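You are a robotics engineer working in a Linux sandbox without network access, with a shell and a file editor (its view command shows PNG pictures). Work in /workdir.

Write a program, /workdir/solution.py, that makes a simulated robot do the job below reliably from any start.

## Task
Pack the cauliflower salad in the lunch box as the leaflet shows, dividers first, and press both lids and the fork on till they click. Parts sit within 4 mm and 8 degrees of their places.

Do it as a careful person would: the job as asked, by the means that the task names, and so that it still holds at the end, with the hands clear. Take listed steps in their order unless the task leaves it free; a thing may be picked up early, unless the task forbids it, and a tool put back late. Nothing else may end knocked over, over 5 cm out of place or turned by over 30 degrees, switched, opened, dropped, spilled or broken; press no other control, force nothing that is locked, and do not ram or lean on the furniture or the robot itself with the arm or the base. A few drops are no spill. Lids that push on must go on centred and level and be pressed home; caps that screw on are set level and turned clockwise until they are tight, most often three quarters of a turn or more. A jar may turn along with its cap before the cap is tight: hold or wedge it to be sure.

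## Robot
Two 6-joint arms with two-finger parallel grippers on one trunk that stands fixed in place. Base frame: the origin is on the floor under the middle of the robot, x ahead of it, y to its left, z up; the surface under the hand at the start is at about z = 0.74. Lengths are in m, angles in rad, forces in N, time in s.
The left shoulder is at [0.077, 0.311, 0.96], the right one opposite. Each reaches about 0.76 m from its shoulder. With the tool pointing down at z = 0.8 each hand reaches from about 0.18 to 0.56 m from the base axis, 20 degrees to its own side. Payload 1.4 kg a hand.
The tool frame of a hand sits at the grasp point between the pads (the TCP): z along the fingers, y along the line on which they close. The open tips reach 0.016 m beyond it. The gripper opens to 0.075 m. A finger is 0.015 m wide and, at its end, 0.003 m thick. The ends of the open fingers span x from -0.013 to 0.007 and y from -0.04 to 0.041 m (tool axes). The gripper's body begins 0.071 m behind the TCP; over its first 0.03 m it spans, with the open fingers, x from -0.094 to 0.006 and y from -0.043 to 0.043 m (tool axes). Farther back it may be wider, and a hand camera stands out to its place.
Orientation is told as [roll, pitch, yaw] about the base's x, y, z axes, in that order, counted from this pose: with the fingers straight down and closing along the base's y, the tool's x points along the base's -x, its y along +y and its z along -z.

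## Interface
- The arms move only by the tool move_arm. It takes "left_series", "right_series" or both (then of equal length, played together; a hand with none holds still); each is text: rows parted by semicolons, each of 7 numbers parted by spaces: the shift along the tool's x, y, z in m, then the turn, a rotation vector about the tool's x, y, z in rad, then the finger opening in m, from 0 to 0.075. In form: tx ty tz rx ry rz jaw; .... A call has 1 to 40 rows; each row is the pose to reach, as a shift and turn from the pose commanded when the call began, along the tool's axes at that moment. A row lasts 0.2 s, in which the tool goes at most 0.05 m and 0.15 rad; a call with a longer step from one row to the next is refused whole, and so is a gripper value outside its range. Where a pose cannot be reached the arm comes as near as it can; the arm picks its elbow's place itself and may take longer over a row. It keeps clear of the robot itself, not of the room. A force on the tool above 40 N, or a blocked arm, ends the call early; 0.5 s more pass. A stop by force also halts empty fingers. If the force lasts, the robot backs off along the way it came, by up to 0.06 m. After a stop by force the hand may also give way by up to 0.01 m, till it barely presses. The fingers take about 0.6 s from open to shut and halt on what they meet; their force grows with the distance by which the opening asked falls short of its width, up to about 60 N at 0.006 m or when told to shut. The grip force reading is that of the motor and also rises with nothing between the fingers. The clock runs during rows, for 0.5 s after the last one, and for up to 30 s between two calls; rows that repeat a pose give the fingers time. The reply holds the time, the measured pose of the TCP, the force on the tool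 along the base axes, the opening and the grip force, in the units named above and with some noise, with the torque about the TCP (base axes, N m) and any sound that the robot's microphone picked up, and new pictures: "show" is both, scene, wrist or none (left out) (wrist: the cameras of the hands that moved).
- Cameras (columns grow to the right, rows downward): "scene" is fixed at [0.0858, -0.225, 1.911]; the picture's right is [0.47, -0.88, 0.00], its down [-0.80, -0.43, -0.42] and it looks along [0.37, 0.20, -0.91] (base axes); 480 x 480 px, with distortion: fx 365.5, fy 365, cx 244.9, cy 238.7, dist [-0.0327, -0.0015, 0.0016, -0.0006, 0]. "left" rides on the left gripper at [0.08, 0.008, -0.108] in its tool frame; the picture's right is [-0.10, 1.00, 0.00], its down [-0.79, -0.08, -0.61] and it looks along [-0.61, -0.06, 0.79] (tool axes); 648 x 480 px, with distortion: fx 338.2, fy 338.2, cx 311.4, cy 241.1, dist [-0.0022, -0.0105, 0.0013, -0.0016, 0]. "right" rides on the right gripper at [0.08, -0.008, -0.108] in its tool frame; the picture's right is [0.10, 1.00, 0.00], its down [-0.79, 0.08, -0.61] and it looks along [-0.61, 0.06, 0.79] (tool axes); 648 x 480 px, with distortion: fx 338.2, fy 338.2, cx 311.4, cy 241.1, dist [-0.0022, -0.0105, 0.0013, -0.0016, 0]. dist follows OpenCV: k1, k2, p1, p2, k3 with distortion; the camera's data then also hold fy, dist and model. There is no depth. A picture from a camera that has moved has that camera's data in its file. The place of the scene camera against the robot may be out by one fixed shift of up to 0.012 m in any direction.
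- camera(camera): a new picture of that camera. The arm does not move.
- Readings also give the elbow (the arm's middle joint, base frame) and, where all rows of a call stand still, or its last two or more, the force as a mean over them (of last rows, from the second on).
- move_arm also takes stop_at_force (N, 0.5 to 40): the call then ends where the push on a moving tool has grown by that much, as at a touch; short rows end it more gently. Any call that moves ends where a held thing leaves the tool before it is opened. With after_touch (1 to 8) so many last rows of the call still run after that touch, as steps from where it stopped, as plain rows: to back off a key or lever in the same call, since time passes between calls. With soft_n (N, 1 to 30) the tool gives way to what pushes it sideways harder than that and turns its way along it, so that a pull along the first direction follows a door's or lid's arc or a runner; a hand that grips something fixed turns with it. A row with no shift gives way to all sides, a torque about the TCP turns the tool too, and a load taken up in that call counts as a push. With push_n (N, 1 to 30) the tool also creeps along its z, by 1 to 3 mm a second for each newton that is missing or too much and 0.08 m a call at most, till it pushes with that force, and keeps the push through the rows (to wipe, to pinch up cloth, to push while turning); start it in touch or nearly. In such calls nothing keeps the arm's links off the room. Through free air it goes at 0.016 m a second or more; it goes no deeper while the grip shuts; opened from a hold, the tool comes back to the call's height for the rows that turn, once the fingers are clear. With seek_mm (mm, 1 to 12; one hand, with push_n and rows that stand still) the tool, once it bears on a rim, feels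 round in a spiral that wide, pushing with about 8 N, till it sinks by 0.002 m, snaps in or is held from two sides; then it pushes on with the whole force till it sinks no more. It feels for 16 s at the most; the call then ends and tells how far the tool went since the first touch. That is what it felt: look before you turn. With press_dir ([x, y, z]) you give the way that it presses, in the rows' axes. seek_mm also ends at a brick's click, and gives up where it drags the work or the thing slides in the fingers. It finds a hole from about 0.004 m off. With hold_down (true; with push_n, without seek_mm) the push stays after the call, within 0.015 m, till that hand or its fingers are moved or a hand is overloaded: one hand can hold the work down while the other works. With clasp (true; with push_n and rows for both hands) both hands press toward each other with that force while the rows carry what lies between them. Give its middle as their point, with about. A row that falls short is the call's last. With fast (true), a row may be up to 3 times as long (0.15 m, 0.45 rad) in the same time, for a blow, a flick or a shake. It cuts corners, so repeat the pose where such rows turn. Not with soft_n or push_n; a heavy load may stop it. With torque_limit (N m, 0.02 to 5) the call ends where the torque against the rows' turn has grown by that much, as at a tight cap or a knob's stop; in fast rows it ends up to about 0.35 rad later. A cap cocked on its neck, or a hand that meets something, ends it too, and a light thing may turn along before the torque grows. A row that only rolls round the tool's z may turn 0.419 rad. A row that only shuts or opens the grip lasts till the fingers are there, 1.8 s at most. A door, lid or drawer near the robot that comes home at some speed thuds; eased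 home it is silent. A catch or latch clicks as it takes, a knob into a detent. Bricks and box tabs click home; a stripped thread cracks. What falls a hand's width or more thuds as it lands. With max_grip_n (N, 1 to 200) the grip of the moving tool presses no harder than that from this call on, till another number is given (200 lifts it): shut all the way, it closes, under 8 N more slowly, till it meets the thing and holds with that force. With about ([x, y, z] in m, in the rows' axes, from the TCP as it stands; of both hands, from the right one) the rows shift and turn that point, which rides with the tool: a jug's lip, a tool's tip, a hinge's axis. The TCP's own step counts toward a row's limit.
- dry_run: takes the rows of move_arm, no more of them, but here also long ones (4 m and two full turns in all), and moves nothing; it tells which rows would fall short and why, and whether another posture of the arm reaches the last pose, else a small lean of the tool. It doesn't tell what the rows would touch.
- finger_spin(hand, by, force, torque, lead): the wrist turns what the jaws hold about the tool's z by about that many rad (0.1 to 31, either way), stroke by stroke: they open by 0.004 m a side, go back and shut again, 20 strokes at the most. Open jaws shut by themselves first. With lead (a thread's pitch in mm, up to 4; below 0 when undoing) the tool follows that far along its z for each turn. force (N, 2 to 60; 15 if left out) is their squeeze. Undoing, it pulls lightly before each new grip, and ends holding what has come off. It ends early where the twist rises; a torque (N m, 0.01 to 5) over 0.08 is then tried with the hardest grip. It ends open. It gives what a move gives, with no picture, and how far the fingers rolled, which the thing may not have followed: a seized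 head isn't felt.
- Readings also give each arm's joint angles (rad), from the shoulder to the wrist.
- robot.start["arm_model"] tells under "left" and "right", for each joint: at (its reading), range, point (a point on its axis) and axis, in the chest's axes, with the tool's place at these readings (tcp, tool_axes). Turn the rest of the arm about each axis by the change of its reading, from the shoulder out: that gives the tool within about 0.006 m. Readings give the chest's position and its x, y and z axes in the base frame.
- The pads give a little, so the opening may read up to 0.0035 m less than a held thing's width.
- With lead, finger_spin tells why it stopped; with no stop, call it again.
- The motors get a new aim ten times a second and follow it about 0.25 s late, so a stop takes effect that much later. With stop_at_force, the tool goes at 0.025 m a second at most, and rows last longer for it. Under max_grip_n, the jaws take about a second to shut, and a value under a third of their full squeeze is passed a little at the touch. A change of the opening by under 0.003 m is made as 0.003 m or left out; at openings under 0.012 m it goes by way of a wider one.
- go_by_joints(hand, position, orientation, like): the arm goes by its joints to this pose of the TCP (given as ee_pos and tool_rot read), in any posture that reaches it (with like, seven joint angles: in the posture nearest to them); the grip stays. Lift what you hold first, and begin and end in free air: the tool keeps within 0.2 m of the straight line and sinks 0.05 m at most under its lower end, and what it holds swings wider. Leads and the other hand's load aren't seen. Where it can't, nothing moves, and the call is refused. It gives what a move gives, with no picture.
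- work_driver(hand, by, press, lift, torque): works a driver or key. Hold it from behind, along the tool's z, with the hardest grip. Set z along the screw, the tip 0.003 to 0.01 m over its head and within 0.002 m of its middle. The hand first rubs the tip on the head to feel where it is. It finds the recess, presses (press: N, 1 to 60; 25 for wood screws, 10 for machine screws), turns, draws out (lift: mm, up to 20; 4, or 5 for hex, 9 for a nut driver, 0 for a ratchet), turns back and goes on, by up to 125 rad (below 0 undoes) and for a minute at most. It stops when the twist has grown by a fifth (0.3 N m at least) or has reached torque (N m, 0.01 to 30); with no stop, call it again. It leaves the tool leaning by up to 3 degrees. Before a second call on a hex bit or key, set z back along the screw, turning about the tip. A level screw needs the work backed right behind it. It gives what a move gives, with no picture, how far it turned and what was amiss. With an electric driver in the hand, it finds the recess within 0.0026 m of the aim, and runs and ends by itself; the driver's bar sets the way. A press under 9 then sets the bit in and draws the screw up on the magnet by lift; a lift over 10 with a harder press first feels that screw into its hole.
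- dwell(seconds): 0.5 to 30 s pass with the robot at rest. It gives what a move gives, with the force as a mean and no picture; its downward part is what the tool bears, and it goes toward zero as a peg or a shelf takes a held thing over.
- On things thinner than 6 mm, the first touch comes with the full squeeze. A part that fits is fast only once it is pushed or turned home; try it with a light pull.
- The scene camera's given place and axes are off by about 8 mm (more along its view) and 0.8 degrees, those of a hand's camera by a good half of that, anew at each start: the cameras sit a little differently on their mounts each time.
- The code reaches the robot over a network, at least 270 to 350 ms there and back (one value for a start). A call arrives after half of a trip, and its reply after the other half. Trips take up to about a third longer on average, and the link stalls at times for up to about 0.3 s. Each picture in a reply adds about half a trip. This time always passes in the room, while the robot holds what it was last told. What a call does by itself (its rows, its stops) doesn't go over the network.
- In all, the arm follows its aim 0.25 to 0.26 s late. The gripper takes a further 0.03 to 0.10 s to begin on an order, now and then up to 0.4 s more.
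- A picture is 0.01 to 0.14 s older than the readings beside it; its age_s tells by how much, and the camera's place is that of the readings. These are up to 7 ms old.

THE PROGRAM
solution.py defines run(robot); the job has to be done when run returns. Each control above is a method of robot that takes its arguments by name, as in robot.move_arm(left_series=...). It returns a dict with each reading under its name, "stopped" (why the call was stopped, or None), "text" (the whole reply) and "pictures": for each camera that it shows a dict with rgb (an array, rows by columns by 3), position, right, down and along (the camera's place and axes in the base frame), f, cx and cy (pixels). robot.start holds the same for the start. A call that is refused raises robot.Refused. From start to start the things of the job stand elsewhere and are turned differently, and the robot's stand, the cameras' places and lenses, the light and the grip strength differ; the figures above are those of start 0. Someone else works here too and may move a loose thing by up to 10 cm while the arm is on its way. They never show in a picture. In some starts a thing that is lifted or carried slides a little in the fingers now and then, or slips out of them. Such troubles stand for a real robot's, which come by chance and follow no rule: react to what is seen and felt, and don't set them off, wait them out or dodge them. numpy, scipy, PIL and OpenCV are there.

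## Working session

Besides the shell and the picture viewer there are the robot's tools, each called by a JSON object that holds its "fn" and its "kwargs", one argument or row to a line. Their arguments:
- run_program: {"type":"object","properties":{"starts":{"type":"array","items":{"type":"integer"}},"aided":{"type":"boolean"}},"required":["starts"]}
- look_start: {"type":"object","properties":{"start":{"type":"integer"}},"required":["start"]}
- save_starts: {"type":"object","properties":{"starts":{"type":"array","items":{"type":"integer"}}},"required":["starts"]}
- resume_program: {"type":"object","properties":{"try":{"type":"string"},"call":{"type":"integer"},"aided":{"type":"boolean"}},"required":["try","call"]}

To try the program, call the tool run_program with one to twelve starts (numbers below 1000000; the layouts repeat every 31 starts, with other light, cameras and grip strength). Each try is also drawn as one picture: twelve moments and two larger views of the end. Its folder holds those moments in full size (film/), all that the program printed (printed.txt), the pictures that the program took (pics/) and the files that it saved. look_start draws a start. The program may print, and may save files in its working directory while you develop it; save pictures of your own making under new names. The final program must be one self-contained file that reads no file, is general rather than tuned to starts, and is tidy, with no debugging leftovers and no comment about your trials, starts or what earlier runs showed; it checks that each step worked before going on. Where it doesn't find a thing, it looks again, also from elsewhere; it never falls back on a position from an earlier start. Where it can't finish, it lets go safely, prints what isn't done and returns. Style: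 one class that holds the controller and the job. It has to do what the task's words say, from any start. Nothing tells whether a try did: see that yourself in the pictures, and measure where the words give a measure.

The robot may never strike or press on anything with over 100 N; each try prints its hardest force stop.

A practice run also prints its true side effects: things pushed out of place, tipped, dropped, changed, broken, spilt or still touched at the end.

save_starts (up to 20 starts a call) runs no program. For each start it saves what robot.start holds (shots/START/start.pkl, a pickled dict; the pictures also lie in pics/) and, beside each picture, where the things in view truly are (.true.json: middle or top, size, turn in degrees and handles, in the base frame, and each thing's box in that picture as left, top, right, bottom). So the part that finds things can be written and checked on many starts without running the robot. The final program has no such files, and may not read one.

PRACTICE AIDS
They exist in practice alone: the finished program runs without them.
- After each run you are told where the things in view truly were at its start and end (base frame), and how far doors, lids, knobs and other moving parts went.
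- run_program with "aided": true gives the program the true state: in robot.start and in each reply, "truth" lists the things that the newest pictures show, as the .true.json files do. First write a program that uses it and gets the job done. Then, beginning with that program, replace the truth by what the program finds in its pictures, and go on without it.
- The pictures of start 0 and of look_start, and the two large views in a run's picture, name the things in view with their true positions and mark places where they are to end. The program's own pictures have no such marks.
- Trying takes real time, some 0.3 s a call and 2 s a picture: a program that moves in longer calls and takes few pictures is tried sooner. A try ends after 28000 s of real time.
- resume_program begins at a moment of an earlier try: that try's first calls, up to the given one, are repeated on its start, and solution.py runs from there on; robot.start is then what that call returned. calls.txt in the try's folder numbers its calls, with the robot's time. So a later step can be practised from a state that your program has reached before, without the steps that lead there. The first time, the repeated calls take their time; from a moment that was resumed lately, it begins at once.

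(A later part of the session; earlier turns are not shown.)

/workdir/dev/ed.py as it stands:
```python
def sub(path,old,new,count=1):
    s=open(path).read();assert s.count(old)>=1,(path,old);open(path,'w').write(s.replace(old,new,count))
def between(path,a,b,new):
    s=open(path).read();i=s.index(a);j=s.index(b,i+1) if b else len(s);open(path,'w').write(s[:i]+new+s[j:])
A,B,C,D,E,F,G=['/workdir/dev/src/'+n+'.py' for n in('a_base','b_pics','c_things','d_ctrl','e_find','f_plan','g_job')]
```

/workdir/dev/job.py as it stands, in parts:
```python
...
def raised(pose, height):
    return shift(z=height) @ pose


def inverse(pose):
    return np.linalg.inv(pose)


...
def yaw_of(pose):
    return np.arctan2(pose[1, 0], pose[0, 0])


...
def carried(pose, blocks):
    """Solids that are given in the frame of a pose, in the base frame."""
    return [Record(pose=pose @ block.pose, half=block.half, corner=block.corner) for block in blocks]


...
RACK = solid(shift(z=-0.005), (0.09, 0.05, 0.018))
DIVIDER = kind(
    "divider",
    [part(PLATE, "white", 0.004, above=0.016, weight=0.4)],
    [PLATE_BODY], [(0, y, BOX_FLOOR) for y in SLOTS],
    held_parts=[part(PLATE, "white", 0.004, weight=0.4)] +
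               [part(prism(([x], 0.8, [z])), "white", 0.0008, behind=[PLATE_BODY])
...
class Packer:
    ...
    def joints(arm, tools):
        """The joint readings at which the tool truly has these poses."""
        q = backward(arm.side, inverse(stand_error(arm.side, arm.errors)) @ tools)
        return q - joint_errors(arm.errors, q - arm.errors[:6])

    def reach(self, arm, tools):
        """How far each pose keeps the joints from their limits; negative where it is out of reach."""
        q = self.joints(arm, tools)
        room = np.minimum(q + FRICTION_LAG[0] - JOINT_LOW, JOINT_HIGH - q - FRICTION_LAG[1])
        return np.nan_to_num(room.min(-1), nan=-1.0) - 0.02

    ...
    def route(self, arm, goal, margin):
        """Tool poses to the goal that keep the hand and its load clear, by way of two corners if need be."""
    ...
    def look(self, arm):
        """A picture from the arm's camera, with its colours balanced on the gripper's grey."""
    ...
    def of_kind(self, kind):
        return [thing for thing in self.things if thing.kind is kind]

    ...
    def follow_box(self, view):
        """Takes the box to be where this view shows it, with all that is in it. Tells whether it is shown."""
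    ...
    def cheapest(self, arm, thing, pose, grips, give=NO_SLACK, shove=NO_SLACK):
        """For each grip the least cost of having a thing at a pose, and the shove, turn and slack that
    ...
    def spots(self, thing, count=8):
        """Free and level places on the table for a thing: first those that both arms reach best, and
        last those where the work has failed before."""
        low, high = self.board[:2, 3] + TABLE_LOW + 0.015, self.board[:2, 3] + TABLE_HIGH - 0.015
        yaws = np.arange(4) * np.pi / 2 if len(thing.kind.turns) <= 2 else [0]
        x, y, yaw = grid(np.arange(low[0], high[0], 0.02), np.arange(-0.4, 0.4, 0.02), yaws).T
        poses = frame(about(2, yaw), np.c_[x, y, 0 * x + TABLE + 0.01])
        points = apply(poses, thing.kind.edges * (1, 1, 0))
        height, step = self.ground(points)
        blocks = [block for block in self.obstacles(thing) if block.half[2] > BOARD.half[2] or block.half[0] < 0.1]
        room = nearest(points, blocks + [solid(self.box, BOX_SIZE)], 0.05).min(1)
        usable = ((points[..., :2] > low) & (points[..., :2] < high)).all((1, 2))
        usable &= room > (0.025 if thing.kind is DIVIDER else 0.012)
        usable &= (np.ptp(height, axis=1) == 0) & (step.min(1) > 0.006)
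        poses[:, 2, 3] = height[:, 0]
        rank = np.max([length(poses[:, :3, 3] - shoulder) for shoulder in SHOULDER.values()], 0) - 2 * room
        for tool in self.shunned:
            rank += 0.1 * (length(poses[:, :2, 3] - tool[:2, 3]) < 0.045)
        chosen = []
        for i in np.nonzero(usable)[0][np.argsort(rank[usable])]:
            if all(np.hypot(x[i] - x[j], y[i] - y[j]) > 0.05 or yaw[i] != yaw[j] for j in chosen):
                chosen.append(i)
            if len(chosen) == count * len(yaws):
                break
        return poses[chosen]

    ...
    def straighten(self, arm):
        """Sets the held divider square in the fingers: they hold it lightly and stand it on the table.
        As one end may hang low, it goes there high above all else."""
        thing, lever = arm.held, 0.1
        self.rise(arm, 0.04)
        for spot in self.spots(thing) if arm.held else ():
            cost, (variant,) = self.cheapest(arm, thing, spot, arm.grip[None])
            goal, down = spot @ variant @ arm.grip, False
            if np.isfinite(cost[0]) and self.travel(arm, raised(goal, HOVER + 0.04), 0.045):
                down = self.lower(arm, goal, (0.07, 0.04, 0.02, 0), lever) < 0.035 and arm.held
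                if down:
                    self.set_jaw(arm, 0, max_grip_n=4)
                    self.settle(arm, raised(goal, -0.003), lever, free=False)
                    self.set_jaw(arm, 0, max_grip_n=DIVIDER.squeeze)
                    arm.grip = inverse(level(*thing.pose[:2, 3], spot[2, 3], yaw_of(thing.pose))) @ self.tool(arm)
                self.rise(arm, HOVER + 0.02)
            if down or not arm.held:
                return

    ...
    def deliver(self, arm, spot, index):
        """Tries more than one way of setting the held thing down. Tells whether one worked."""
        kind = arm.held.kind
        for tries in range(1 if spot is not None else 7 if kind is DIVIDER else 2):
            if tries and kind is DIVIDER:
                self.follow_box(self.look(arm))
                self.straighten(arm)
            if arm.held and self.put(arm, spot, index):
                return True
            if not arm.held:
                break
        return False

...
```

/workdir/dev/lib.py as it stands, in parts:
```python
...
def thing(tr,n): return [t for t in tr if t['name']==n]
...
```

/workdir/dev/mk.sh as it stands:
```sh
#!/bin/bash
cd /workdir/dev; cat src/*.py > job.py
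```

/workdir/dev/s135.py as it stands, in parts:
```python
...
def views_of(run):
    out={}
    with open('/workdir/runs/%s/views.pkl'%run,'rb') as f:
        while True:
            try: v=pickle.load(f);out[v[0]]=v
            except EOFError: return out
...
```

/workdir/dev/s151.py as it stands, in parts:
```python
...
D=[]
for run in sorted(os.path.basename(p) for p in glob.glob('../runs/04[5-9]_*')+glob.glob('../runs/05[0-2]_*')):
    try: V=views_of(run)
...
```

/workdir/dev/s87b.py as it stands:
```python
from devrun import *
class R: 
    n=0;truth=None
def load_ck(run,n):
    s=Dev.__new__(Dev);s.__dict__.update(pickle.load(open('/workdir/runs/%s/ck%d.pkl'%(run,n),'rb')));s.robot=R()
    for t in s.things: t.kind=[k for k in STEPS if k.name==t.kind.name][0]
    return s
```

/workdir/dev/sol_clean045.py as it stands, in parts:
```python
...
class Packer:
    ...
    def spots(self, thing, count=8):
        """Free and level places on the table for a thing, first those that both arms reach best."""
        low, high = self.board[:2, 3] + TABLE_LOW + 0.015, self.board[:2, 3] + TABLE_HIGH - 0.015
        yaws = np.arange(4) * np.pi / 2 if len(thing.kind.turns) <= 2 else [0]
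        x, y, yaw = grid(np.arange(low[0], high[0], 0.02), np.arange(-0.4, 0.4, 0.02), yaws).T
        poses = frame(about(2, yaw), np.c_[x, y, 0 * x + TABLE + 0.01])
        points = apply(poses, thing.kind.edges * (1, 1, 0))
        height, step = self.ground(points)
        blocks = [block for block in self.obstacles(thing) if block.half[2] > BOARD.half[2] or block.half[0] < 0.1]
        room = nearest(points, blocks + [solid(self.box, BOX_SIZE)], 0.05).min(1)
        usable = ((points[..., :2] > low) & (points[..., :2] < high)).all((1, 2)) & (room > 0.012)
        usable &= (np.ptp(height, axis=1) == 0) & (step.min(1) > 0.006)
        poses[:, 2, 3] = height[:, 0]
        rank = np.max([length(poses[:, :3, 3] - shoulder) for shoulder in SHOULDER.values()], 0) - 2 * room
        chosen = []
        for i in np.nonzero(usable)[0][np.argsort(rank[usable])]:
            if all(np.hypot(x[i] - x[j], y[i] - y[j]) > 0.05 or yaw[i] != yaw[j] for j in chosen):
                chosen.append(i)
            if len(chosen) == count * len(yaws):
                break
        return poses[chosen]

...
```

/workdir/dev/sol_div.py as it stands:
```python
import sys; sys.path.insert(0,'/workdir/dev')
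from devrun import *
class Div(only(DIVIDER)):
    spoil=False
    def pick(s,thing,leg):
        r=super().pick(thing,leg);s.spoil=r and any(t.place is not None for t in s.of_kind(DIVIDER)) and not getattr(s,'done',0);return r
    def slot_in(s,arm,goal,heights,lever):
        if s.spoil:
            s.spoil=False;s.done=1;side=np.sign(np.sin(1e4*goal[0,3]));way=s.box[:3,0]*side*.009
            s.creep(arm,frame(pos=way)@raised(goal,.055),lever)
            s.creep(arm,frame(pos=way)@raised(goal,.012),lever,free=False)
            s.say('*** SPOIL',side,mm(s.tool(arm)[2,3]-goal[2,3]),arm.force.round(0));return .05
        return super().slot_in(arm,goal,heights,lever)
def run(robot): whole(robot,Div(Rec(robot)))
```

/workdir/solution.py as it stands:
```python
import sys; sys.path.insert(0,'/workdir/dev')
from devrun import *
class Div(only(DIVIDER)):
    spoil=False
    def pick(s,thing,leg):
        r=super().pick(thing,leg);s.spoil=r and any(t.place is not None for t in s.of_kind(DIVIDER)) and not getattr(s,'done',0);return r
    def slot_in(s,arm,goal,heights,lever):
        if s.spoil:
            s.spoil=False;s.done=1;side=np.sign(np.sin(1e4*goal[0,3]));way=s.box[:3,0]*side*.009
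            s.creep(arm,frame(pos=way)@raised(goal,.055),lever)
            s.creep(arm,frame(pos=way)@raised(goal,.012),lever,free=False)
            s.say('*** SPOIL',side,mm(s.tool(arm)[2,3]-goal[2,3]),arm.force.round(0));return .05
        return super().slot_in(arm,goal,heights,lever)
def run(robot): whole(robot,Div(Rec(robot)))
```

```bash
cd /workdir/dev && cut -c1-125 ../runs/053_start160/printed.txt | sed -n '18,200p' | sed 's/seen0.[0-9]* w [0-9.]* d //' | awk '/grip/{l=$0;next}{if(l)print l;l="";print}' | head -90
```

```text
125   grip sc0.91 [0.1, -0.0, 0.1] [-0.0, 0.1, 0.0] e[0.1, 0.2, 2.3] t1/1
127 *** SPOIL -1.0 33.1 [ 2. -2. 13.]
138   grip sc0.80 [0.1, -0.0, -0.5] [0.1, 0.4, 0.0] e[-0.7, -0.4, 5.4] t2/8
141   down [-3.8, -0.3, 25.2] [-0.3, 0.6, 0.2] att [1.0, 3.0, 0.0] F [-3.0, -1.0, 6.0]
141   SLOT from 60.2 to 25.2 el-0.03 F [-3.0, -1.0, 6.0]
142   PUT FAILED
143 STRAIGHTEN
147   straightened e[-3.9, 2.7, 6.3] t1/4 [0.929, 0.985]
158   grip sc0.83 [-0.0, 0.0, 0.1] [-0.0, 0.0, -0.0] e[-0.3, -0.2, 3.6] t2/3
163   SLOT from 54.8 to 50.1 el-0.11 F [-8.0, -2.0, 9.0]
170   grip sc0.83 [-0.1, 0.0, 0.0] [0.0, -0.3, 0.0] e[-0.9, -0.2, 2.9] t2/3
171   SLOT from 55.2 to 40.9 el-0.13 F [-6.0, -2.0, 5.0]
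175   grip sc0.81 [0.2, 0.0, 0.0] [0.0, 0.3, -0.0] e[-0.9, 0.2, 3.2] t1/3
176   SLOT from 57.9 to 39.4 el-0.13 F [-3.0, -1.0, 6.0]
177   PUT FAILED
178 STRAIGHTEN
180   straightened e[-1.4, -0.3, 3.4] t1/6 [0.846, 0.906]
194   grip sc0.81 [0.0, 0.0, 0.1] [-0.0, 0.0, -0.0] e[-0.7, 0.3, 2.5] t1/3
198   down [-3.3, -0.9, 26.3] [-0.1, 1.1, 0.0] att [1.0, -0.0, 0.0] F [3.0, 1.0, 12.0]
198   SLOT from 56.3 to 26.3 el-0.11 F [3.0, 1.0, 12.0]
202   grip sc0.83 [-0.1, 0.0, -0.0] [0.0, -0.3, -0.0] e[-1.1, 0.3, 3.0] t2/2
203   SLOT from 58.5 to 40.5 el-0.11 F [-2.0, -1.0, 8.0]
214   grip sc0.80 [-0.0, -0.0, -0.0] [0.0, -0.1, 0.0] e[-1.5, -0.3, 2.8] t2/3
215   SLOT from 60.4 to 47.5 el-0.17 F [-8.0, -3.0, 8.0]
216   PUT FAILED
217 STRAIGHTEN
219   straightened e[-2.6, -0.8, 1.6] t0/5 [0.853, 0.911]
230   grip sc0.78 [0.1, -0.0, 0.0] [0.0, 0.1, 0.0] e[-1.0, 0.4, 2.4] t1/4
233   down [-3.8, -0.8, 31.3] [0.4, 1.0, -0.3] att [1.0, -3.0, 0.0] F [-0.0, 0.0, 10.0]
233   SLOT from 55.4 to 31.3 el-0.14 F [-0.0, 0.0, 10.0]
242   grip sc0.80 [0.0, -0.0, -0.0] [0.0, 0.5, 0.0] e[-1.3, -0.2, 3.3] t2/5
247   SLOT from 60.4 to 46.0 el-0.07 F [-7.0, -2.0, 9.0]
251   grip sc0.83 [-0.4, 0.1, 0.4] [-0.1, -0.7, -0.0] e[-1.3, 0.2, 1.7] t2/1
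254   down [-4.1, -1.1, 25.3] [-0.3, 1.1, -0.2] att [1.0, -2.0, 0.0] F [-1.0, -1.0, 8.0]
254   SLOT from 58.0 to 25.3 el-0.10 F [-1.0, -1.0, 8.0]
255   PUT FAILED
256 STRAIGHTEN
258   straightened e[-1.8, -0.2, 1.4] t1/5 [0.847, 0.904]
266   grip sc0.80 [0.0, -0.0, 0.0] [0.0, 0.9, 0.0] e[-0.9, 0.8, 0.9] t1/4
267   SLOT from 56.3 to 48.3 el-0.17 F [-8.0, -3.0, 10.0]
276   grip sc0.82 [0.0, 0.0, 0.1] [-0.0, -0.0, -0.0] e[-0.8, 0.8, 0.2] t2/2
281   down [-3.3, -1.1, 23.3] [-0.4, 0.6, -0.1] att [1.0, -4.0, 0.0] F [-4.0, -1.0, 8.0]
281   SLOT from 57.9 to 23.3 el-0.10 F [-4.0, -1.0, 8.0]
282   PUT FAILED
283 STRAIGHTEN
285   straightened e[-1.2, -0.7, 1.1] t0/4 [0.853, 0.907]
297   grip sc0.82 [-0.1, 0.0, 0.1] [-0.0, -0.2, -0.0] e[-0.9, 0.8, 0.2] t2/1
300   down [-2.9, -0.6, 22.6] [-0.7, 0.6, -0.1] att [1.0, -4.0, 0.0] F [3.0, 1.0, 10.0]
300   SLOT from 56.9 to 22.6 el-0.09 F [3.0, 1.0, 10.0]
307   grip sc0.81 [-0.0, -0.0, 0.1] [0.0, 0.2, 0.0] e[-0.1, -0.2, 0.1] t2/2
310   down [-2.3, -1.1, 22.4] [-0.3, 0.7, -0.4] att [1.0, -4.0, 0.0] F [-3.0, -0.0, 6.0]
310   SLOT from 58.2 to 22.4 el-0.06 F [-3.0, -0.0, 6.0]
311   PUT FAILED
312 STRAIGHTEN
314   straightened e[-1.7, -0.3, 0.4] t0/4 [0.85, 0.904]
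322   grip sc0.82 [0.1, 0.0, 0.2] [-0.0, -0.0, -0.0] e[-0.0, 0.7, -0.1] t1/2
325   down [-4.5, -1.0, 23.9] [-0.7, 1.0, 0.2] att [1.0, -4.0, 0.0] F [-2.0, -1.0, 7.0]
325   SLOT from 54.7 to 23.9 el-0.06 F [-2.0, -1.0, 7.0]
329   grip sc0.82 [0.0, 0.0, 0.1] [-0.0, 0.0, -0.0] e[-0.1, 0.1, -0.0] t2/1
332   down [-2.7, -0.2, 32.6] [-0.6, 0.2, 0.1] att [1.0, -5.0, 0.0] F [3.0, -0.0, 13.0]
332   SLOT from 60.5 to 32.6 el-0.03 F [3.0, -0.0, 13.0]
338   grip sc0.78 [0.0, -0.0, -0.1] [0.0, 0.1, 0.0] e[-0.8, 0.4, 0.9] t2/3
341   down [-1.7, -1.0, 26.7] [-0.1, 0.6, -0.2] att [1.0, -2.0, 0.0] F [4.0, 1.0, 10.0]
341   SLOT from 63.5 to 26.7 el0.02 F [4.0, 1.0, 10.0]
342   PUT FAILED
342   PUT FAILED
342   PUT FAILED
342   PUT FAILED
342   PUT FAILED
   ! 343 move_arm ["stopped in row 17 (right hand): the force on the tool changed by as much as was asked; the commanded pose
345   let go est[-6.0, -2.1, 28.0] t0 F [-0.0, -0.0, 0.0]
347 STUDY divider [ 0.41  -0.169]
353   studied [0.52, 0.89] est[-6.2, -0.4, 22.7] t18 TRUE[-5.7, -1.3, 23.0] t19
353 PICK divider [ 0.402 -0.17 ] right cost0.3 direct
355   confirm divider 1 sc0.98 seen1.00 d [-1.2, -0.4, -0.0] est[-7.6, -0.6, 22.7] t18 TRUE[-5.9, -1.3, 23.0] t19
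362   down [-1.7, -0.6, -1.0] [-0.2, 0.0, 0.2] att [0.0, -11.0, 0.0] F [1.0, -0.0, 2.0]
373   grip sc0.90 [-0.0, -0.0, 0.0] [-0.0, 0.0, 0.0] e[0.3, 0.1, 1.0] t2/2
377   down [-1.3, -1.3, 1.6] [0.0, 0.4, -0.3] att [0.0, 8.0, -0.0] F [-2.0, -1.0, 5.0]
377   SLOT from 56.5 to 1.6 el0.40 F [-2.0, -1.0, 5.0]
377   let go est[-1.4, -1.5, 1.4] t0 F [-2.0, -1.0, 5.0]
380   confirm divider 1 sc0.97 seen0.78 d [-1.1, 0.2, -0.1] est[-1.1, 0.2, -0.1] t0 TRUE[1.3, 0.8, 0.0] t0
380 DONE divider
Not done: floret, cucumber chunk, corn cup, dressing pot, dressing pot lid, lunch box lid, fork
381 END 935 50
```

```bash
cd /workdir/dev && ls ../runs/053_start160/*.pkl; cat > s157.py <<'EOF'
from s135 import *
run='053_start160';V=views_of(run);import glob,os
cks=sorted(int(os.path.basename(p)[2:-4]) for p in glob.glob('../runs/%s/ck*.pkl'%run));s=load_ck(run,cks[1])
_,side,pose,tool,box,things,grip,greys,width=V[147];arm=s.right;thing=[t for t in s.of_kind(DIVIDER) if t.place is None][0]
arm.held,arm.grip,arm.width=thing,grip,width;arm.q=s.joints(arm,tool);s.room=s.room+carried(thing.pose,[RACK]);thing.pose=tool@inverse(grip)
print(s.board[:2,3],s.box[:2,3])
for spot in s.spots(thing,30):
    cost,(variant,)=s.cheapest(arm,thing,spot,grip[None]);goal=spot@variant@grip
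    print(spot[:3,3].round(3),round(np.degrees(yaw_of(spot))),cost, np.isfinite(cost[0]) and (s.reach(arm,raised(goal,.11)).round(2),s.route(arm,raised(goal,.11),.045) is not None))
EOF
OMP_NUM_THREADS=1 python s157.py | head -50
```

```text
../runs/053_start160/ck101.pkl
../runs/053_start160/ck353.pkl
../runs/053_start160/ck71.pkl
../runs/053_start160/log.pkl
../runs/053_start160/views.pkl
[0.501 0.257] [ 0.4436 -0.1131]
[0.34 0.12 0.74] 0 [0.8969] (np.float64(-1.02), False)
[0.34 0.12 0.74] 180 [0.8969] (np.float64(-1.02), False)
[0.48  0.16  0.748] 0 [inf] False
[0.48  0.16  0.748] 180 [inf] False
```

```bash
cd /workdir/dev && cat > e_.py <<'EOF'
from ed import *
sub(F,"""        usable = ((points[..., :2] > low) & (points[..., :2] < high)).all((1, 2))
        usable &= room > (0.025 if thing.kind is DIVIDER else 0.012)
""","""        usable = ((points[..., :2] > low) & (points[..., :2] < high)).all((1, 2)) & (room > 0.012)
""")
sub(F,"for spot in self.spots(thing) if arm.held else ():","for spot in self.spots(thing, 20) if arm.held else ():")
EOF
python e_.py && ./mk.sh && OMP_NUM_THREADS=1 python s157.py | head -30
cat > s158.py <<'EOF'
from s135 import *
import glob,os
seen=set()
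for p in sorted(glob.glob('../runs/04[5-9]_*')+glob.glob('../runs/05[0-3]_*')):
    run=os.path.basename(p);lay=int(run.split('start')[1])%31
    if lay in seen: continue
    try:
        V=views_of(run);cks=sorted(int(os.path.basename(p)[2:-4]) for p in glob.glob('../runs/%s/ck*.pkl'%run))
        n=[n for n,v in V.items() if v[6] is not None and any(t[0]=='divider' and t[3] for t in v[5])][0];s=load_ck(run,cks[0])
    except Exception: continue
    seen.add(lay)
    _,side,pose,tool,box,things,grip,greys,width=V[n];arm=s.right if side=='right' else s.left
    thing=max(s.of_kind(DIVIDER),key=lambda t:t.pose[0,3]);s.box=box
    arm.held,arm.grip,arm.width=thing,grip,width;tool=raised(tool,.04);arm.q=s.joints(arm,tool);s.room=s.room+carried(thing.pose,[RACK]);thing.pose=tool@inverse(grip)
    ok=[];S=s.spots(thing,20)
    for spot in S:
        cost,(variant,)=s.cheapest(arm,thing,spot,grip[None]);goal=spot@variant@grip
        ok.append(bool(np.isfinite(cost[0]) and s.route(arm,raised(goal,.11),.045) is not None))
        if sum(ok)>5: break
    print(run,lay,len(S),sum(ok),ok.index(True) if any(ok) else None,flush=True)
EOF
OMP_NUM_THREADS=1 python s158.py
```

```text
[0.501 0.257] [ 0.4436 -0.1131]
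[0.34 0.12 0.74] 0 [0.8969] (np.float64(-1.02), False)
[0.34 0.12 0.74] 180 [0.8969] (np.float64(-1.02), False)
[0.28 0.12 0.74] -90 [0.] (np.float64(0.15), True)
[0.28 0.12 0.74] 90 [0.] (np.float64(0.15), True)
[ 0.28 -0.1   0.74] -90 [0.] (np.float64(0.58), True)
[ 0.28 -0.1   0.74] 90 [0.] (np.float64(0.58), True)
[0.36 0.1  0.74] -90 [inf] False
[0.36 0.1  0.74] 90 [inf] False
[ 0.34 -0.1   0.74] 90 [0.] (np.float64(0.53), True)
[ 0.34 -0.1   0.74] -90 [0.] (np.float64(0.53), True)
[0.44 0.02 0.74] 0 [1.6232] (np.float64(-0.23), False)
[0.44 0.02 0.74] 180 [1.6232] (np.float64(-0.23), False)
[0.28 0.18 0.74] 90 [inf] False
[0.28 0.18 0.74] -90 [inf] False
[ 0.34 -0.16  0.74] 90 [0.] (np.float64(0.56), True)
[ 0.34 -0.16  0.74] -90 [0.] (np.float64(0.56), True)
[0.36 0.16 0.74] 90 [inf] False
[0.36 0.16 0.74] -90 [inf] False
[0.54 0.   0.74] 90 [inf] False
[0.54 0.   0.74] -90 [inf] False
[0.28 0.24 0.74] -90 [inf] False
[0.28 0.24 0.74] 90 [inf] False
[0.48  0.16  0.748] 0 [inf] False
[0.48  0.16  0.748] 180 [inf] False
[0.36 0.22 0.74] -90 [inf] False
[0.36 0.22 0.74] 90 [inf] False
[ 0.54 -0.06  0.74] -90 [inf] False
[ 0.54 -0.06  0.74] 90 [inf] False
[ 0.34 -0.26  0.74] 0 [0.] (np.float64(0.6), True)
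046_start109 16 46 6 0
046_start126 2 60 6 0
046_start129 5 52 6 2
046_start131 7 53 6 0
046_start138 14 44 6 0
049_start155 0 52 6 0
049_start158 3 58 6 0
049_start165 10 48 6 0
049_start167 12 52 6 0
052_start156 1 58 6 0
```

```bash
cd /workdir/dev && cat > e_.py <<'EOF'
from ed import *
sub(G,"        kind = arm.held.kind\n        for tries in range(1 if","        kind, grip = arm.held.kind, arm.grip\n        for tries in range(1 if")
sub(G,"""                self.follow_box(self.look(arm))
                self.straighten(arm)""","""                self.follow_box(self.look(arm))
                arm.grip = grip
                self.straighten(arm)""")
EOF
python e_.py && ./mk.sh && sed -i 's/raised(goal,.012),lever,free=False)/raised(goal,.002),lever,free=False)/' sol_div.py && cp sol_div.py ../solution.py
```

```text
(no output)
```

{"fn": "run_program", "kwargs": {
  "starts": [160,171,165,167],
  "aided": true
}}

```text
start 160: the program ran to its end; ended at 482 s after 182 calls; force stops 0; side effects: none; picture: runs/054_start160/film.png
truly, at the start (base frame, m): lunch box middle [0.445, -0.113, 0.765], turned -89.0 degrees; divider middle [0.304, -0.335, 0.767], turned -80.0 degrees; divider middle [0.347, -0.328, 0.767], turned -80.0 degrees; raw floret middle [0.434, 0.432, 0.757], turned -111.0 degrees; raw floret middle [0.485, 0.097, 0.757], turned -22.0 degrees; raw floret middle [0.567, 0.428, 0.757], turned -31.0 degrees; raw floret middle [0.585, 0.348, 0.765], turned 93.0 degrees; raw floret middle [0.498, 0.257, 0.765], turned 98.0 degrees; raw floret middle [0.605, 0.267, 0.765], turned -140.0 degrees; cucumber chunk middle [0.401, 0.219, 0.76], turned -81.0 degrees; cucumber chunk middle [0.32, 0.434, 0.752], turned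 -177.0 degrees; cucumber chunk middle [0.4, 0.064, 0.752], turned 63.0 degrees; sweet corn cup middle [0.309, 0.003, 0.759], turned -121.0 degrees; dressing pot middle [0.318, 0.221, 0.758], turned -123.0 degrees; dressing pot lid middle [0.323, 0.321, 0.746], turned -53.0 degrees; lunch box lid middle [0.51, -0.488, 0.754], turned 80.0 degrees
truly, at the end (base frame, m): lunch box middle [0.445, -0.117, 0.765], turned -87.0 degrees; divider middle [0.448, -0.163, 0.766], turned -177.0 degrees; divider middle [0.445, -0.106, 0.766], turned -177.0 degrees; raw floret middle [0.485, 0.097, 0.757], turned -22.0 degrees; raw floret middle [0.567, 0.428, 0.757], turned -31.0 degrees; raw floret middle [0.585, 0.348, 0.765], turned 93.0 degrees; raw floret middle [0.498, 0.257, 0.765], turned 98.0 degrees; raw floret middle [0.605, 0.267, 0.765], turned -140.0 degrees; cucumber chunk middle [0.401, 0.219, 0.76], turned -81.0 degrees; cucumber chunk middle [0.32, 0.434, 0.752], turned -177.0 degrees; cucumber chunk middle [0.4, 0.064, 0.752], turned 63.0 degrees; sweet corn cup middle [0.309, 0.003, 0.759], turned -121.0 degrees; dressing pot middle [0.318, 0.221, 0.758], turned -123.0 degrees; dressing pot lid middle [0.323, 0.321, 0.746], turned -53.0 degrees; lunch box lid middle [0.51, -0.488, 0.754], turned 80.0 degrees; picnic fork middle [0.308, -0.16, 0.746], turned -99.0 degrees
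d [0.0, 0.1, 0.3] [-0.1, 0.2, 0.0] e[0.3, -0.1, -1.9] t0/1
93   grip sc0.92 seen0.40 w 2.1 d [-0.1, 0.0, 0.2] [-0.1, -0.1, 0.0] e[0.4, 0.3, -1.6] t0/0
98   grip sc0.92 seen0.40 w 2.1 d [0.1, -0.0, 0.0] [-0.0, 0.1, 0.0] e[0.6, 0.4, -1.1] t1/1
102   down [-1.1, -0.2, 1.4] [0.2, 0.2, -0.1] att [1.0, -0.0, -0.0] F [-1.0, -1.0, 2.0]
102   SLOT from 53.2 to 1.4 el-0.21 F [-1.0, -1.0, 2.0]
102   let go est[-1.1, -0.1, 1.4] t0 F [-1.0, -1.0, 2.0]
105   confirm divider 1 sc0.99 seen0.81 d [0.9, -0.1, -0.2] est[0.9, -0.1, -0.2] t0 TRUE[0.2, 0.7, 0.0] t0
105 PICK divider [ 0.304 -0.337] right cost0.0 direct
107   confirm divider 1 sc0.97 seen1.00 d [0.7, 0.3, -0.3] e[0.2, -1.7, 1.6] t0/0
116   down [-1.5, -0.4, -1.2] [0.0, 0.2, -0.0] att [99.0, -0.0, 0.0] F [-0.0, 0.0, 3.0]
120   grip sc0.91 seen0.39 w 2.1 d [-0.5, 0.0, 0.4] [-0.1, 0.0, 0.0] e[-0.2, 0.2, 0.8] t0/1
124   grip sc0.91 seen0.40 w 2.1 d [-0.0, 0.0, 0.3] [-0.1, 0.0, 0.0] e[0.7, 0.3, -0.4] t0/0
127   grip sc0.91 seen0.40 w 2.1 d [-0.0, -0.0, 0.1] [-0.0, -0.0, 0.0] e[0.4, 0.4, -0.2] t2/2
129 *** SPOIL 1.0 20.4 [-3.  0. 10.]
131   grip sc0.58 seen0.40 w 2.2 d [1.2, -0.2, 1.3] [-0.2, -0.6, -0.2] e[-4.2, -1.4, -4.1] t1/16
133   grip sc0.63 seen0.41 w 2.2 d [0.6, 0.1, 0.6] [-0.1, 0.8, -0.1] e[-4.8, -1.6, -5.5] t0/16
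138   grip sc0.65 seen0.41 w 2.2 d [0.7, 0.1, 0.4] [-0.1, 0.8, -0.1] e[-4.3, -0.5, -6.3] t1/18
143   down [-2.9, -1.5, 14.5] [-0.2, 0.9, -0.2] att [2.0, 1.0, -1.0] F [1.0, 1.0, 11.0]
143   SLOT from 56.5 to 14.5 el-0.09 F [1.0, 1.0, 11.0]
144   PUT FAILED
145 STRAIGHTEN
153   down [0.2, 2.6, 17.4] [0.6, -0.0, 0.2] att [90.0, 0.0, 0.0] F [1.0, 2.0, 10.0]
161   straightened e[0.9, 0.3, -0.1] t0/0 [0.822, 0.866]
163   grip sc0.91 seen0.40 w 2.2 d [-0.3, 0.1, 0.5] [-0.1, -0.2, 0.0] e[-0.0, -0.3, -0.4] t0/0
168   grip sc0.92 seen0.40 w 2.2 d [-0.1, 0.0, 0.3] [-0.1, -0.1, 0.0] e[0.8, -0.3, -0.7] t0/0
172   grip sc0.92 seen0.40 w 2.2 d [0.0, 0.0, 0.0] [-0.0, 0.0, 0.0] e[0.8, -0.4, -1.7] t1/1
174   grip sc0.92 seen0.40 w 2.2 d [-0.0, 0.0, 0.0] [-0.0, 0.0, 0.0] e[0.3, 0.1, -0.9] t1/2
178   down [-0.9, -1.1, 0.3] [-0.2, 0.4, 0.1] att [3.0, 0.0, -0.0] F [-0.0, 1.0, 2.0]
178   SLOT from 56.6 to 0.3 el-0.08 F [-0.0, 1.0, 2.0]
178   let go est[-1.1, -1.1, 0.2] t0 F [-0.0, 1.0, 2.0]
181   confirm divider 1 sc0.97 seen0.81 d [0.1, -0.3, -0.0] est[0.1, -0.3, -0.0] t0 TRUE[0.6, -0.3, 0.0] t0
181 DONE divider
Not done: floret, cucumber chunk, corn cup, dressing pot, dressing pot lid, lunch box lid, fork
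182 END 457 36

start 171: the program ran to its end; ended at 401 s after 150 calls; force stops 0; side effects: none; picture: runs/054_start171/film.png
truly, at the start (base frame, m): lunch box middle [0.583, -0.034, 0.765], turned -87.0 degrees; divider middle [0.477, -0.309, 0.767], turned -78.0 degrees; divider middle [0.52, -0.299, 0.767], turned -78.0 degrees; raw floret middle [0.494, 0.479, 0.757], turned -144.0 degrees; raw floret middle [0.708, 0.233, 0.765], turned -11.0 degrees; raw floret middle [0.724, 0.383, 0.765], turned 4.0 degrees; raw floret middle [0.437, 0.087, 0.757], turned 60.0 degrees; raw floret middle [0.648, 0.307, 0.765], turned 98.0 degrees; raw floret middle [0.552, 0.294, 0.765], turned 163.0 degrees; cucumber chunk middle [0.57, 0.134, 0.752], turned -22.0 degrees; cucumber chunk middle [0.515, 0.409, 0.756], turned 178.0 degrees; cucumber chunk middle [0.653, 0.129, 0.752], turned -10.0 degrees; sweet corn cup middle [0.486, 0.183, 0.759], turned -87.0 degrees; dressing pot middle [0.446, 0.262, 0.758], turned 18.0 degrees; dressing pot lid middle [0.44, 0.386, 0.746], turned 124.0 degrees; lunch box lid middle [0.673, -0.415, 0.754], turned -89.0 degrees
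truly, at the end (base frame, m): lunch box middle [0.593, -0.033, 0.765], turned -82.0 degrees; divider middle [0.6, -0.078, 0.766], turned 8.0 degrees; divider middle [0.592, -0.021, 0.766], turned 8.0 degrees; raw floret middle [0.494, 0.479, 0.757], turned -144.0 degrees; raw floret middle [0.708, 0.233, 0.765], turned -11.0 degrees; raw floret middle [0.724, 0.383, 0.765], turned 4.0 degrees; raw floret middle [0.437, 0.087, 0.757], turned 60.0 degrees; raw floret middle [0.648, 0.307, 0.765], turned 98.0 degrees; raw floret middle [0.552, 0.294, 0.765], turned 163.0 degrees; cucumber chunk middle [0.57, 0.134, 0.752], turned -22.0 degrees; cucumber chunk middle [0.515, 0.409, 0.756], turned 178.0 degrees; cucumber chunk middle [0.653, 0.129, 0.752], turned -10.0 degrees; sweet corn cup middle [0.486, 0.183, 0.759], turned -87.0 degrees; dressing pot middle [0.446, 0.262, 0.758], turned 18.0 degrees; dressing pot lid middle [0.44, 0.386, 0.746], turned 124.0 degrees; lunch box lid middle [0.673, -0.415, 0.754], turned -89.0 degrees
55 SURVEY
74   missing [] unsure ['cucumber chunk', 'floret', 'floret']
74 PICK divider [ 0.523 -0.3  ] right cost0.8 direct
76   confirm divider 1 sc1.00 seen0.92 d [-1.7, -2.0, 0.2] e[1.0, -2.8, -0.9] t0/0
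86   down [-0.8, -0.5, -0.2] [-0.1, -0.3, 0.1] att [-78.0, 30.0, -0.0] F [1.0, 1.0, 2.0]
90   grip sc0.89 seen0.35 w 2.1 d [0.6, 0.0, -0.3] [0.2, -0.2, 0.1] e[1.8, 1.6, -0.3] t0/0
93   grip sc0.88 seen0.35 w 2.1 d [0.1, -0.1, -0.1] [0.1, 0.0, 0.0] e[1.5, 1.6, -0.5] t0/0
96   grip sc0.90 seen0.35 w 2.1 d [-0.0, -0.0, -0.0] [0.0, -0.0, 0.0] e[2.0, 1.2, 0.2] t0/1
101   down [-0.6, 0.3, 2.8] [-0.2, 0.4, 0.3] att [3.0, 30.0, 0.0] F [-1.0, -1.0, 2.0]
101   SLOT from 57.1 to 2.8 el-0.69 F [-1.0, -1.0, 2.0]
101   let go est[-0.6, 0.5, 2.6] t0 F [-1.0, -1.0, 2.0]
104   confirm divider 1 sc0.99 seen0.79 d [-0.3, -0.2, -0.0] est[-0.3, -0.2, -0.0] t0 TRUE[0.6, -0.3, 0.0] t0
104 PICK divider [ 0.478 -0.31 ] right cost0.5 direct
106   confirm divider 1 sc1.00 seen0.83 d [-1.6, -0.7, 0.0] e[0.4, -1.5, 0.2] t0/0
117   down [-1.4, 0.1, -1.1] [0.4, 0.5, -0.1] att [-78.0, 30.0, -0.0] F [-2.0, 0.0, 2.0]
121   grip sc0.89 seen0.40 w 2.1 d [-0.8, -0.0, 0.3] [0.2, -0.5, 0.1] e[1.1, 0.8, -0.6] t0/1
126   grip sc0.89 seen0.40 w 2.1 d [-0.1, -0.1, -0.0] [0.1, -0.1, 0.0] e[0.9, 1.0, 0.1] t0/0
129   grip sc0.90 seen0.40 w 2.1 d [-0.0, -0.0, -0.0] [0.0, -0.0, 0.0] e[-0.2, -0.2, -1.3] t1/1
131   grip sc0.89 seen0.40 w 2.1 d [0.0, -0.0, -0.1] [0.0, 0.0, 0.0] e[0.6, 0.5, -0.5] t0/1
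133 *** SPOIL 1.0 35.1 [-1. -0.  7.]
135   grip sc0.92 seen0.39 w 2.1 d [-0.3, 0.0, 0.1] [0.0, -0.2, -0.0] e[1.1, 1.5, -0.4] t6/6
137   grip sc0.90 seen0.40 w 2.1 d [0.1, -0.0, -0.1] [0.0, 0.0, 0.0] e[1.7, 0.7, 0.4] t1/1
142   grip sc0.89 seen0.40 w 2.1 d [0.0, -0.0, 0.0] [-0.0, 0.0, 0.0] e[-0.6, 0.0, -1.9] t0/1
146   down [0.7, -0.1, 1.8] [-0.1, -0.3, -0.0] att [8.0, 28.0, -0.0] F [0.0, 0.0, 2.0]
146   SLOT from 55.9 to 1.8 el-0.67 F [0.0, 0.0, 2.0]
146   let go est[-0.2, -1.0, 1.9] t0 F [0.0, 0.0, 2.0]
149   confirm divider 1 sc1.00 seen0.77 d [-0.6, -0.1, -0.1] est[-0.6, -0.1, -0.1] t0 TRUE[1.0, 0.2, 0.0] t0
149 DONE divider
Not done: floret, cucumber chunk, corn cup, dressing pot, dressing pot lid, lunch box lid, fork
150 END 344 33

start 165: the program ran to its end; ended at 480 s after 182 calls; force stops 0; side effects: none; picture: runs/054_start165/film.png
truly, at the start (base frame, m): lunch box middle [0.49, -0.019, 0.765], turned -93.0 degrees; divider middle [0.354, -0.301, 0.767], turned -67.0 degrees; divider middle [0.395, -0.284, 0.767], turned -67.0 degrees; raw floret middle [0.389, 0.271, 0.757], turned 76.0 degrees; raw floret middle [0.416, 0.228, 0.755], turned -13.0 degrees; raw floret middle [0.624, 0.383, 0.765], turned 4.0 degrees; raw floret middle [0.472, 0.307, 0.765], turned 51.0 degrees; raw floret middle [0.548, 0.307, 0.765], turned 98.0 degrees; raw floret middle [0.62, 0.473, 0.757], turned 87.0 degrees; cucumber chunk middle [0.544, 0.456, 0.752], turned 53.0 degrees; cucumber chunk middle [0.563, 0.206, 0.76], turned 75.0 degrees; cucumber chunk middle [0.344, 0.091, 0.752], turned 21.0 degrees; sweet corn cup middle [0.355, 0.175, 0.759], turned -83.0 degrees; dressing pot middle [0.323, 0.271, 0.758], turned 10.0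 degrees; dressing pot lid middle [0.377, 0.397, 0.746], turned 102.0 degrees; lunch box lid middle [0.587, -0.412, 0.754], turned -92.0 degrees
truly, at the end (base frame, m): lunch box middle [0.487, -0.021, 0.765], turned -93.0 degrees; divider middle [0.485, -0.066, 0.766], turned -3.0 degrees; divider middle [0.489, -0.009, 0.766], turned -3.0 degrees; raw floret middle [0.389, 0.271, 0.757], turned 76.0 degrees; raw floret middle [0.416, 0.228, 0.755], turned -13.0 degrees; raw floret middle [0.624, 0.383, 0.765], turned 4.0 degrees; raw floret middle [0.472, 0.307, 0.765], turned 51.0 degrees; raw floret middle [0.548, 0.307, 0.765], turned 98.0 degrees; raw floret middle [0.62, 0.473, 0.757], turned 87.0 degrees; cucumber chunk middle [0.544, 0.456, 0.752], turned 53.0 degrees; cucumber chunk middle [0.563, 0.206, 0.76], turned 75.0 degrees; cucumber chunk middle [0.344, 0.091, 0.752], turned 21.0 degrees; sweet corn cup middle [0.355, 0.175, 0.759], turned -83.0 degrees; dressing pot middle [0.323, 0.271, 0.758], turned 10.0 degrees; dressing pot lid middle [0.377, 0.397, 0.746], turned 102.0 degrees; lunch box lid middle [0.587, -0.412, 0.754], turned -92.0 degrees
 0.3, -0.5] [-0.8, 0.3, 0.2] att [-66.0, 15.0, 0.0] F [1.0, -0.0, 2.0]
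87   grip sc0.89 seen0.40 w 2.2 d [-0.2, 0.1, 0.3] [0.0, -0.4, 0.1] e[1.5, 0.7, 0.4] t0/0
90   grip sc0.89 seen0.40 w 2.2 d [-0.1, -0.0, 0.1] [0.0, -0.2, 0.1] e[0.9, -0.4, -0.3] t0/0
94   grip sc0.89 seen0.40 w 2.2 d [-0.1, -0.0, 0.1] [0.0, -0.1, 0.0] e[1.3, -0.2, 0.7] t1/2
99   down [-2.2, -2.3, 0.0] [-0.2, 0.4, -0.0] att [-3.0, 15.0, -0.0] F [-1.0, 1.0, 3.0]
99   SLOT from 55.6 to 0.0 el-0.49 F [-1.0, 1.0, 3.0]
99   let go est[-2.2, -2.5, -0.1] t0 F [-1.0, 1.0, 3.0]
102   confirm divider 1 sc1.00 seen0.76 d [-0.8, -0.1, -0.1] est[-0.8, -0.1, -0.1] t0 TRUE[0.4, -0.2, 0.0] t0
102 PICK divider [ 0.354 -0.302] right cost0.0 direct
104   confirm divider 1 sc0.89 seen1.00 d [2.4, 0.3, -0.3] e[1.9, -1.1, -0.4] t0/7
115   down [-0.3, 0.2, -1.3] [0.3, -0.0, -0.1] att [-66.0, 7.0, -0.0] F [0.0, -1.0, 3.0]
119   grip sc0.89 seen0.41 w 2.2 d [1.1, 0.1, -0.0] [0.0, -0.6, 0.1] e[0.8, -0.3, -0.1] t1/1
124   grip sc0.89 seen0.41 w 2.2 d [0.0, -0.0, -0.0] [0.0, -0.1, 0.0] e[0.2, -0.3, -0.5] t0/1
126   grip sc0.88 seen0.41 w 2.2 d [-0.1, -0.0, -0.0] [0.0, -0.1, 0.0] e[1.2, 0.2, 0.7] t1/2
128 *** SPOIL -1.0 30.4 [ 2. -1. 12.]
130   grip sc0.61 seen0.41 w 2.2 d [1.8, 0.4, -0.4] [0.0, -0.2, 0.2] e[2.4, -0.3, 2.3] t2/11
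135   grip sc0.65 seen0.39 w 2.2 d [0.1, 0.0, -0.2] [0.0, -0.1, 0.1] e[2.3, 0.6, 2.1] t2/12
138   down [-3.8, -1.7, 26.5] [0.4, 1.1, 0.0] att [-3.0, 6.0, 0.0] F [7.0, 3.0, 12.0]
138   SLOT from 59.2 to 26.5 el-0.48 F [7.0, 3.0, 12.0]
139   PUT FAILED
140 STRAIGHTEN
147   down [1.5, 2.0, 16.0] [0.2, -0.3, 0.2] att [90.0, 7.0, 0.0] F [-1.0, -2.0, 11.0]
155   straightened e[1.2, 1.3, 1.1] t0/1 [0.83, 0.874]
157   grip sc0.85 seen0.41 w 2.2 d [2.0, 0.1, -1.4] [0.2, -0.4, 0.1] e[0.5, -0.6, 0.7] t0/1
162   grip sc0.88 seen0.39 w 2.2 d [-0.0, -0.1, -0.7] [0.1, -0.3, 0.0] e[0.0, -0.7, 2.4] t0/0
166   grip sc0.88 seen0.39 w 2.2 d [-0.0, -0.1, -0.4] [0.1, -0.1, 0.0] e[0.2, 0.0, 1.9] t1/1
169   grip sc0.88 seen0.39 w 2.2 d [0.0, -0.0, -0.3] [0.0, -0.0, 0.0] e[-0.3, -0.6, 2.0] t1/1
174   down [-0.1, -0.2, 3.4] [-0.0, 0.4, 0.2] att [-3.0, 6.0, -0.0] F [4.0, 3.0, 6.0]
174   SLOT from 57.7 to 3.4 el-0.46 F [4.0, 3.0, 6.0]
178   let go est[0.1, 0.0, 2.3] t0 F [0.0, 0.0, 5.0]
181   confirm divider 1 sc0.97 seen0.78 d [-0.9, 0.2, -0.1] est[-0.9, 0.2, -0.1] t0 TRUE[0.4, 0.7, 0.0] t0
181 DONE divider
Not done: floret, cucumber chunk, corn cup, dressing pot, dressing pot lid, lunch box lid, fork
182 END 456 34

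start 167: the program ran to its end; ended at 375 s after 147 calls; force stops 0; side effects: none; picture: runs/054_start167/film.png
truly, at the start (base frame, m): lunch box middle [0.503, 0.072, 0.765], turned -90.0 degrees; divider middle [0.393, -0.151, 0.767], turned -109.0 degrees; divider middle [0.435, -0.166, 0.767], turned -109.0 degrees; raw floret middle [0.472, 0.483, 0.765], turned -90.0 degrees; raw floret middle [0.452, 0.374, 0.765], turned -42.0 degrees; raw floret middle [0.355, 0.565, 0.757], turned -150.0 degrees; raw floret middle [0.529, 0.584, 0.757], turned 92.0 degrees; raw floret middle [0.636, 0.57, 0.757], turned -59.0 degrees; raw floret middle [0.622, 0.368, 0.765], turned 58.0 degrees; cucumber chunk middle [0.499, 0.232, 0.752], turned -168.0 degrees; cucumber chunk middle [0.551, 0.357, 0.76], turned -29.0 degrees; cucumber chunk middle [0.631, 0.476, 0.76], turned 100.0 degrees; sweet corn cup middle [0.404, 0.241, 0.759], turned 175.0 degrees; dressing pot middle [0.366, 0.32, 0.758], turned -65.0 degrees; dressing pot lid middle [0.369, 0.451, 0.746], turned 117.0 degrees; lunch box lid middle [0.583, -0.282, 0.754], turned -97.0 degrees
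truly, at the end (base frame, m): lunch box middle [0.512, 0.044, 0.765], turned -89.0 degrees; divider middle [0.513, -0.002, 0.766], turned -179.0 degrees; divider middle [0.512, 0.055, 0.766], turned -179.0 degrees; raw floret middle [0.472, 0.483, 0.765], turned -90.0 degrees; raw floret middle [0.452, 0.374, 0.765], turned -42.0 degrees; raw floret middle [0.529, 0.584, 0.757], turned 92.0 degrees; raw floret middle [0.636, 0.57, 0.757], turned -59.0 degrees; raw floret middle [0.622, 0.368, 0.765], turned 58.0 degrees; cucumber chunk middle [0.499, 0.232, 0.752], turned -168.0 degrees; cucumber chunk middle [0.551, 0.357, 0.76], turned -29.0 degrees; cucumber chunk middle [0.631, 0.476, 0.76], turned 100.0 degrees; sweet corn cup middle [0.404, 0.241, 0.759], turned 175.0 degrees; dressing pot middle [0.366, 0.32, 0.758], turned -65.0 degrees; dressing pot lid middle [0.369, 0.451, 0.746], turned 117.0 degrees; lunch box lid middle [0.583, -0.282, 0.754], turned -97.0 degrees; picnic fork middle [0.359, 0.119, 0.746], turned 118.0 degrees
52 SURVEY
71   missing [] unsure ['floret']
71 PICK divider [ 0.435 -0.167] right cost0.6 direct
73   confirm divider 1 sc1.00 seen0.85 d [-0.3, -0.4, -0.1] e[0.0, -1.4, 0.1] t0/0
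81   down [1.3, 0.4, 0.2] [-0.4, 0.3, 0.1] att [71.0, 30.0, 0.0] F [0.0, 0.0, 2.0]
85   grip sc0.92 seen0.39 w 2.0 d [-1.6, 0.2, 0.4] [0.1, -0.1, 0.1] e[-1.1, 0.3, 0.1] t0/0
90   grip sc0.89 seen0.40 w 2.0 d [-0.0, -0.0, 0.1] [0.0, 0.0, 0.0] e[-1.1, 0.7, -1.2] t0/0
93   grip sc0.90 seen0.40 w 2.0 d [0.0, -0.0, 0.1] [0.0, 0.0, 0.0] e[-0.6, 1.0, 0.9] t1/1
96   grip sc0.91 seen0.40 w 2.0 d [0.0, 0.0, 0.0] [-0.0, 0.0, 0.0] e[-0.9, -0.5, 0.1] t1/1
100   down [0.3, 0.6, 3.0] [0.4, -0.3, -0.0] att [0.0, 30.0, -0.0] F [2.0, 2.0, 2.0]
100   SLOT from 57.8 to 3.0 el-0.64 F [2.0, 2.0, 2.0]
103   let go est[0.3, 0.5, 2.1] t0 F [-1.0, -1.0, 1.0]
106   confirm divider 1 sc0.98 seen0.79 d [-0.7, -0.9, -0.1] est[-0.7, -0.9, -0.1] t0 TRUE[0.9, -0.2, 0.0] t0
106 PICK divider [ 0.394 -0.153] right cost0.1 direct
108   confirm divider 1 sc0.89 seen0.85 d [2.0, -0.0, 0.1] e[0.8, -1.1, -0.9] t0/4
115   down [-1.1, -0.4, -1.3] [-0.1, 0.9, 0.0] att [71.0, 22.0, 0.0] F [-0.0, -0.0, 3.0]
119   grip sc0.92 seen0.39 w 2.0 d [0.9, 0.1, -0.8] [-0.0, 1.1, 0.1] e[-1.0, 0.3, 2.6] t0/2
124   grip sc0.92 seen0.39 w 2.0 d [0.1, -0.0, 0.2] [-0.0, 0.1, 0.1] e[-1.9, -0.1, 2.2] t0/1
126   grip sc0.92 seen0.39 w 2.0 d [0.0, -0.0, 0.1] [-0.0, 0.0, 0.0] e[-1.3, -0.6, 2.4] t1/1
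128 *** SPOIL 1.0 37.3 [-4. -0. 11.]
130   grip sc0.88 seen0.39 w 2.0 d [-0.2, -0.0, 0.6] [-0.1, -0.3, -0.0] e[-1.6, 0.4, 0.8] t4/6
135   grip sc0.87 seen0.39 w 2.0 d [-0.2, 0.0, 0.3] [-0.0, -0.3, 0.0] e[-1.4, -0.4, 0.2] t2/4
138   grip sc0.88 seen0.39 w 2.0 d [-0.2, 0.0, 0.3] [-0.0, -0.2, 0.0] e[-1.5, -0.4, 0.4] t1/3
143   down [-2.4, -1.6, 1.5] [-0.7, 0.4, 0.1] att [1.0, 22.0, -0.0] F [2.0, 2.0, 6.0]
143   SLOT from 56.1 to 1.5 el-0.55 F [2.0, 2.0, 6.0]
143   let go est[-3.5, -2.4, 1.4] t0 F [2.0, 2.0, 6.0]
146   confirm divider 1 sc1.00 seen0.77 d [-0.4, -0.4, -0.1] est[-0.4, -0.3, -0.1] t0 TRUE[0.3, -0.3, 0.0] t0
146 DONE divider
Not done: floret, cucumber chunk, corn cup, dressing pot, dressing pot lid, lunch box lid, fork
147 END 336 33
```

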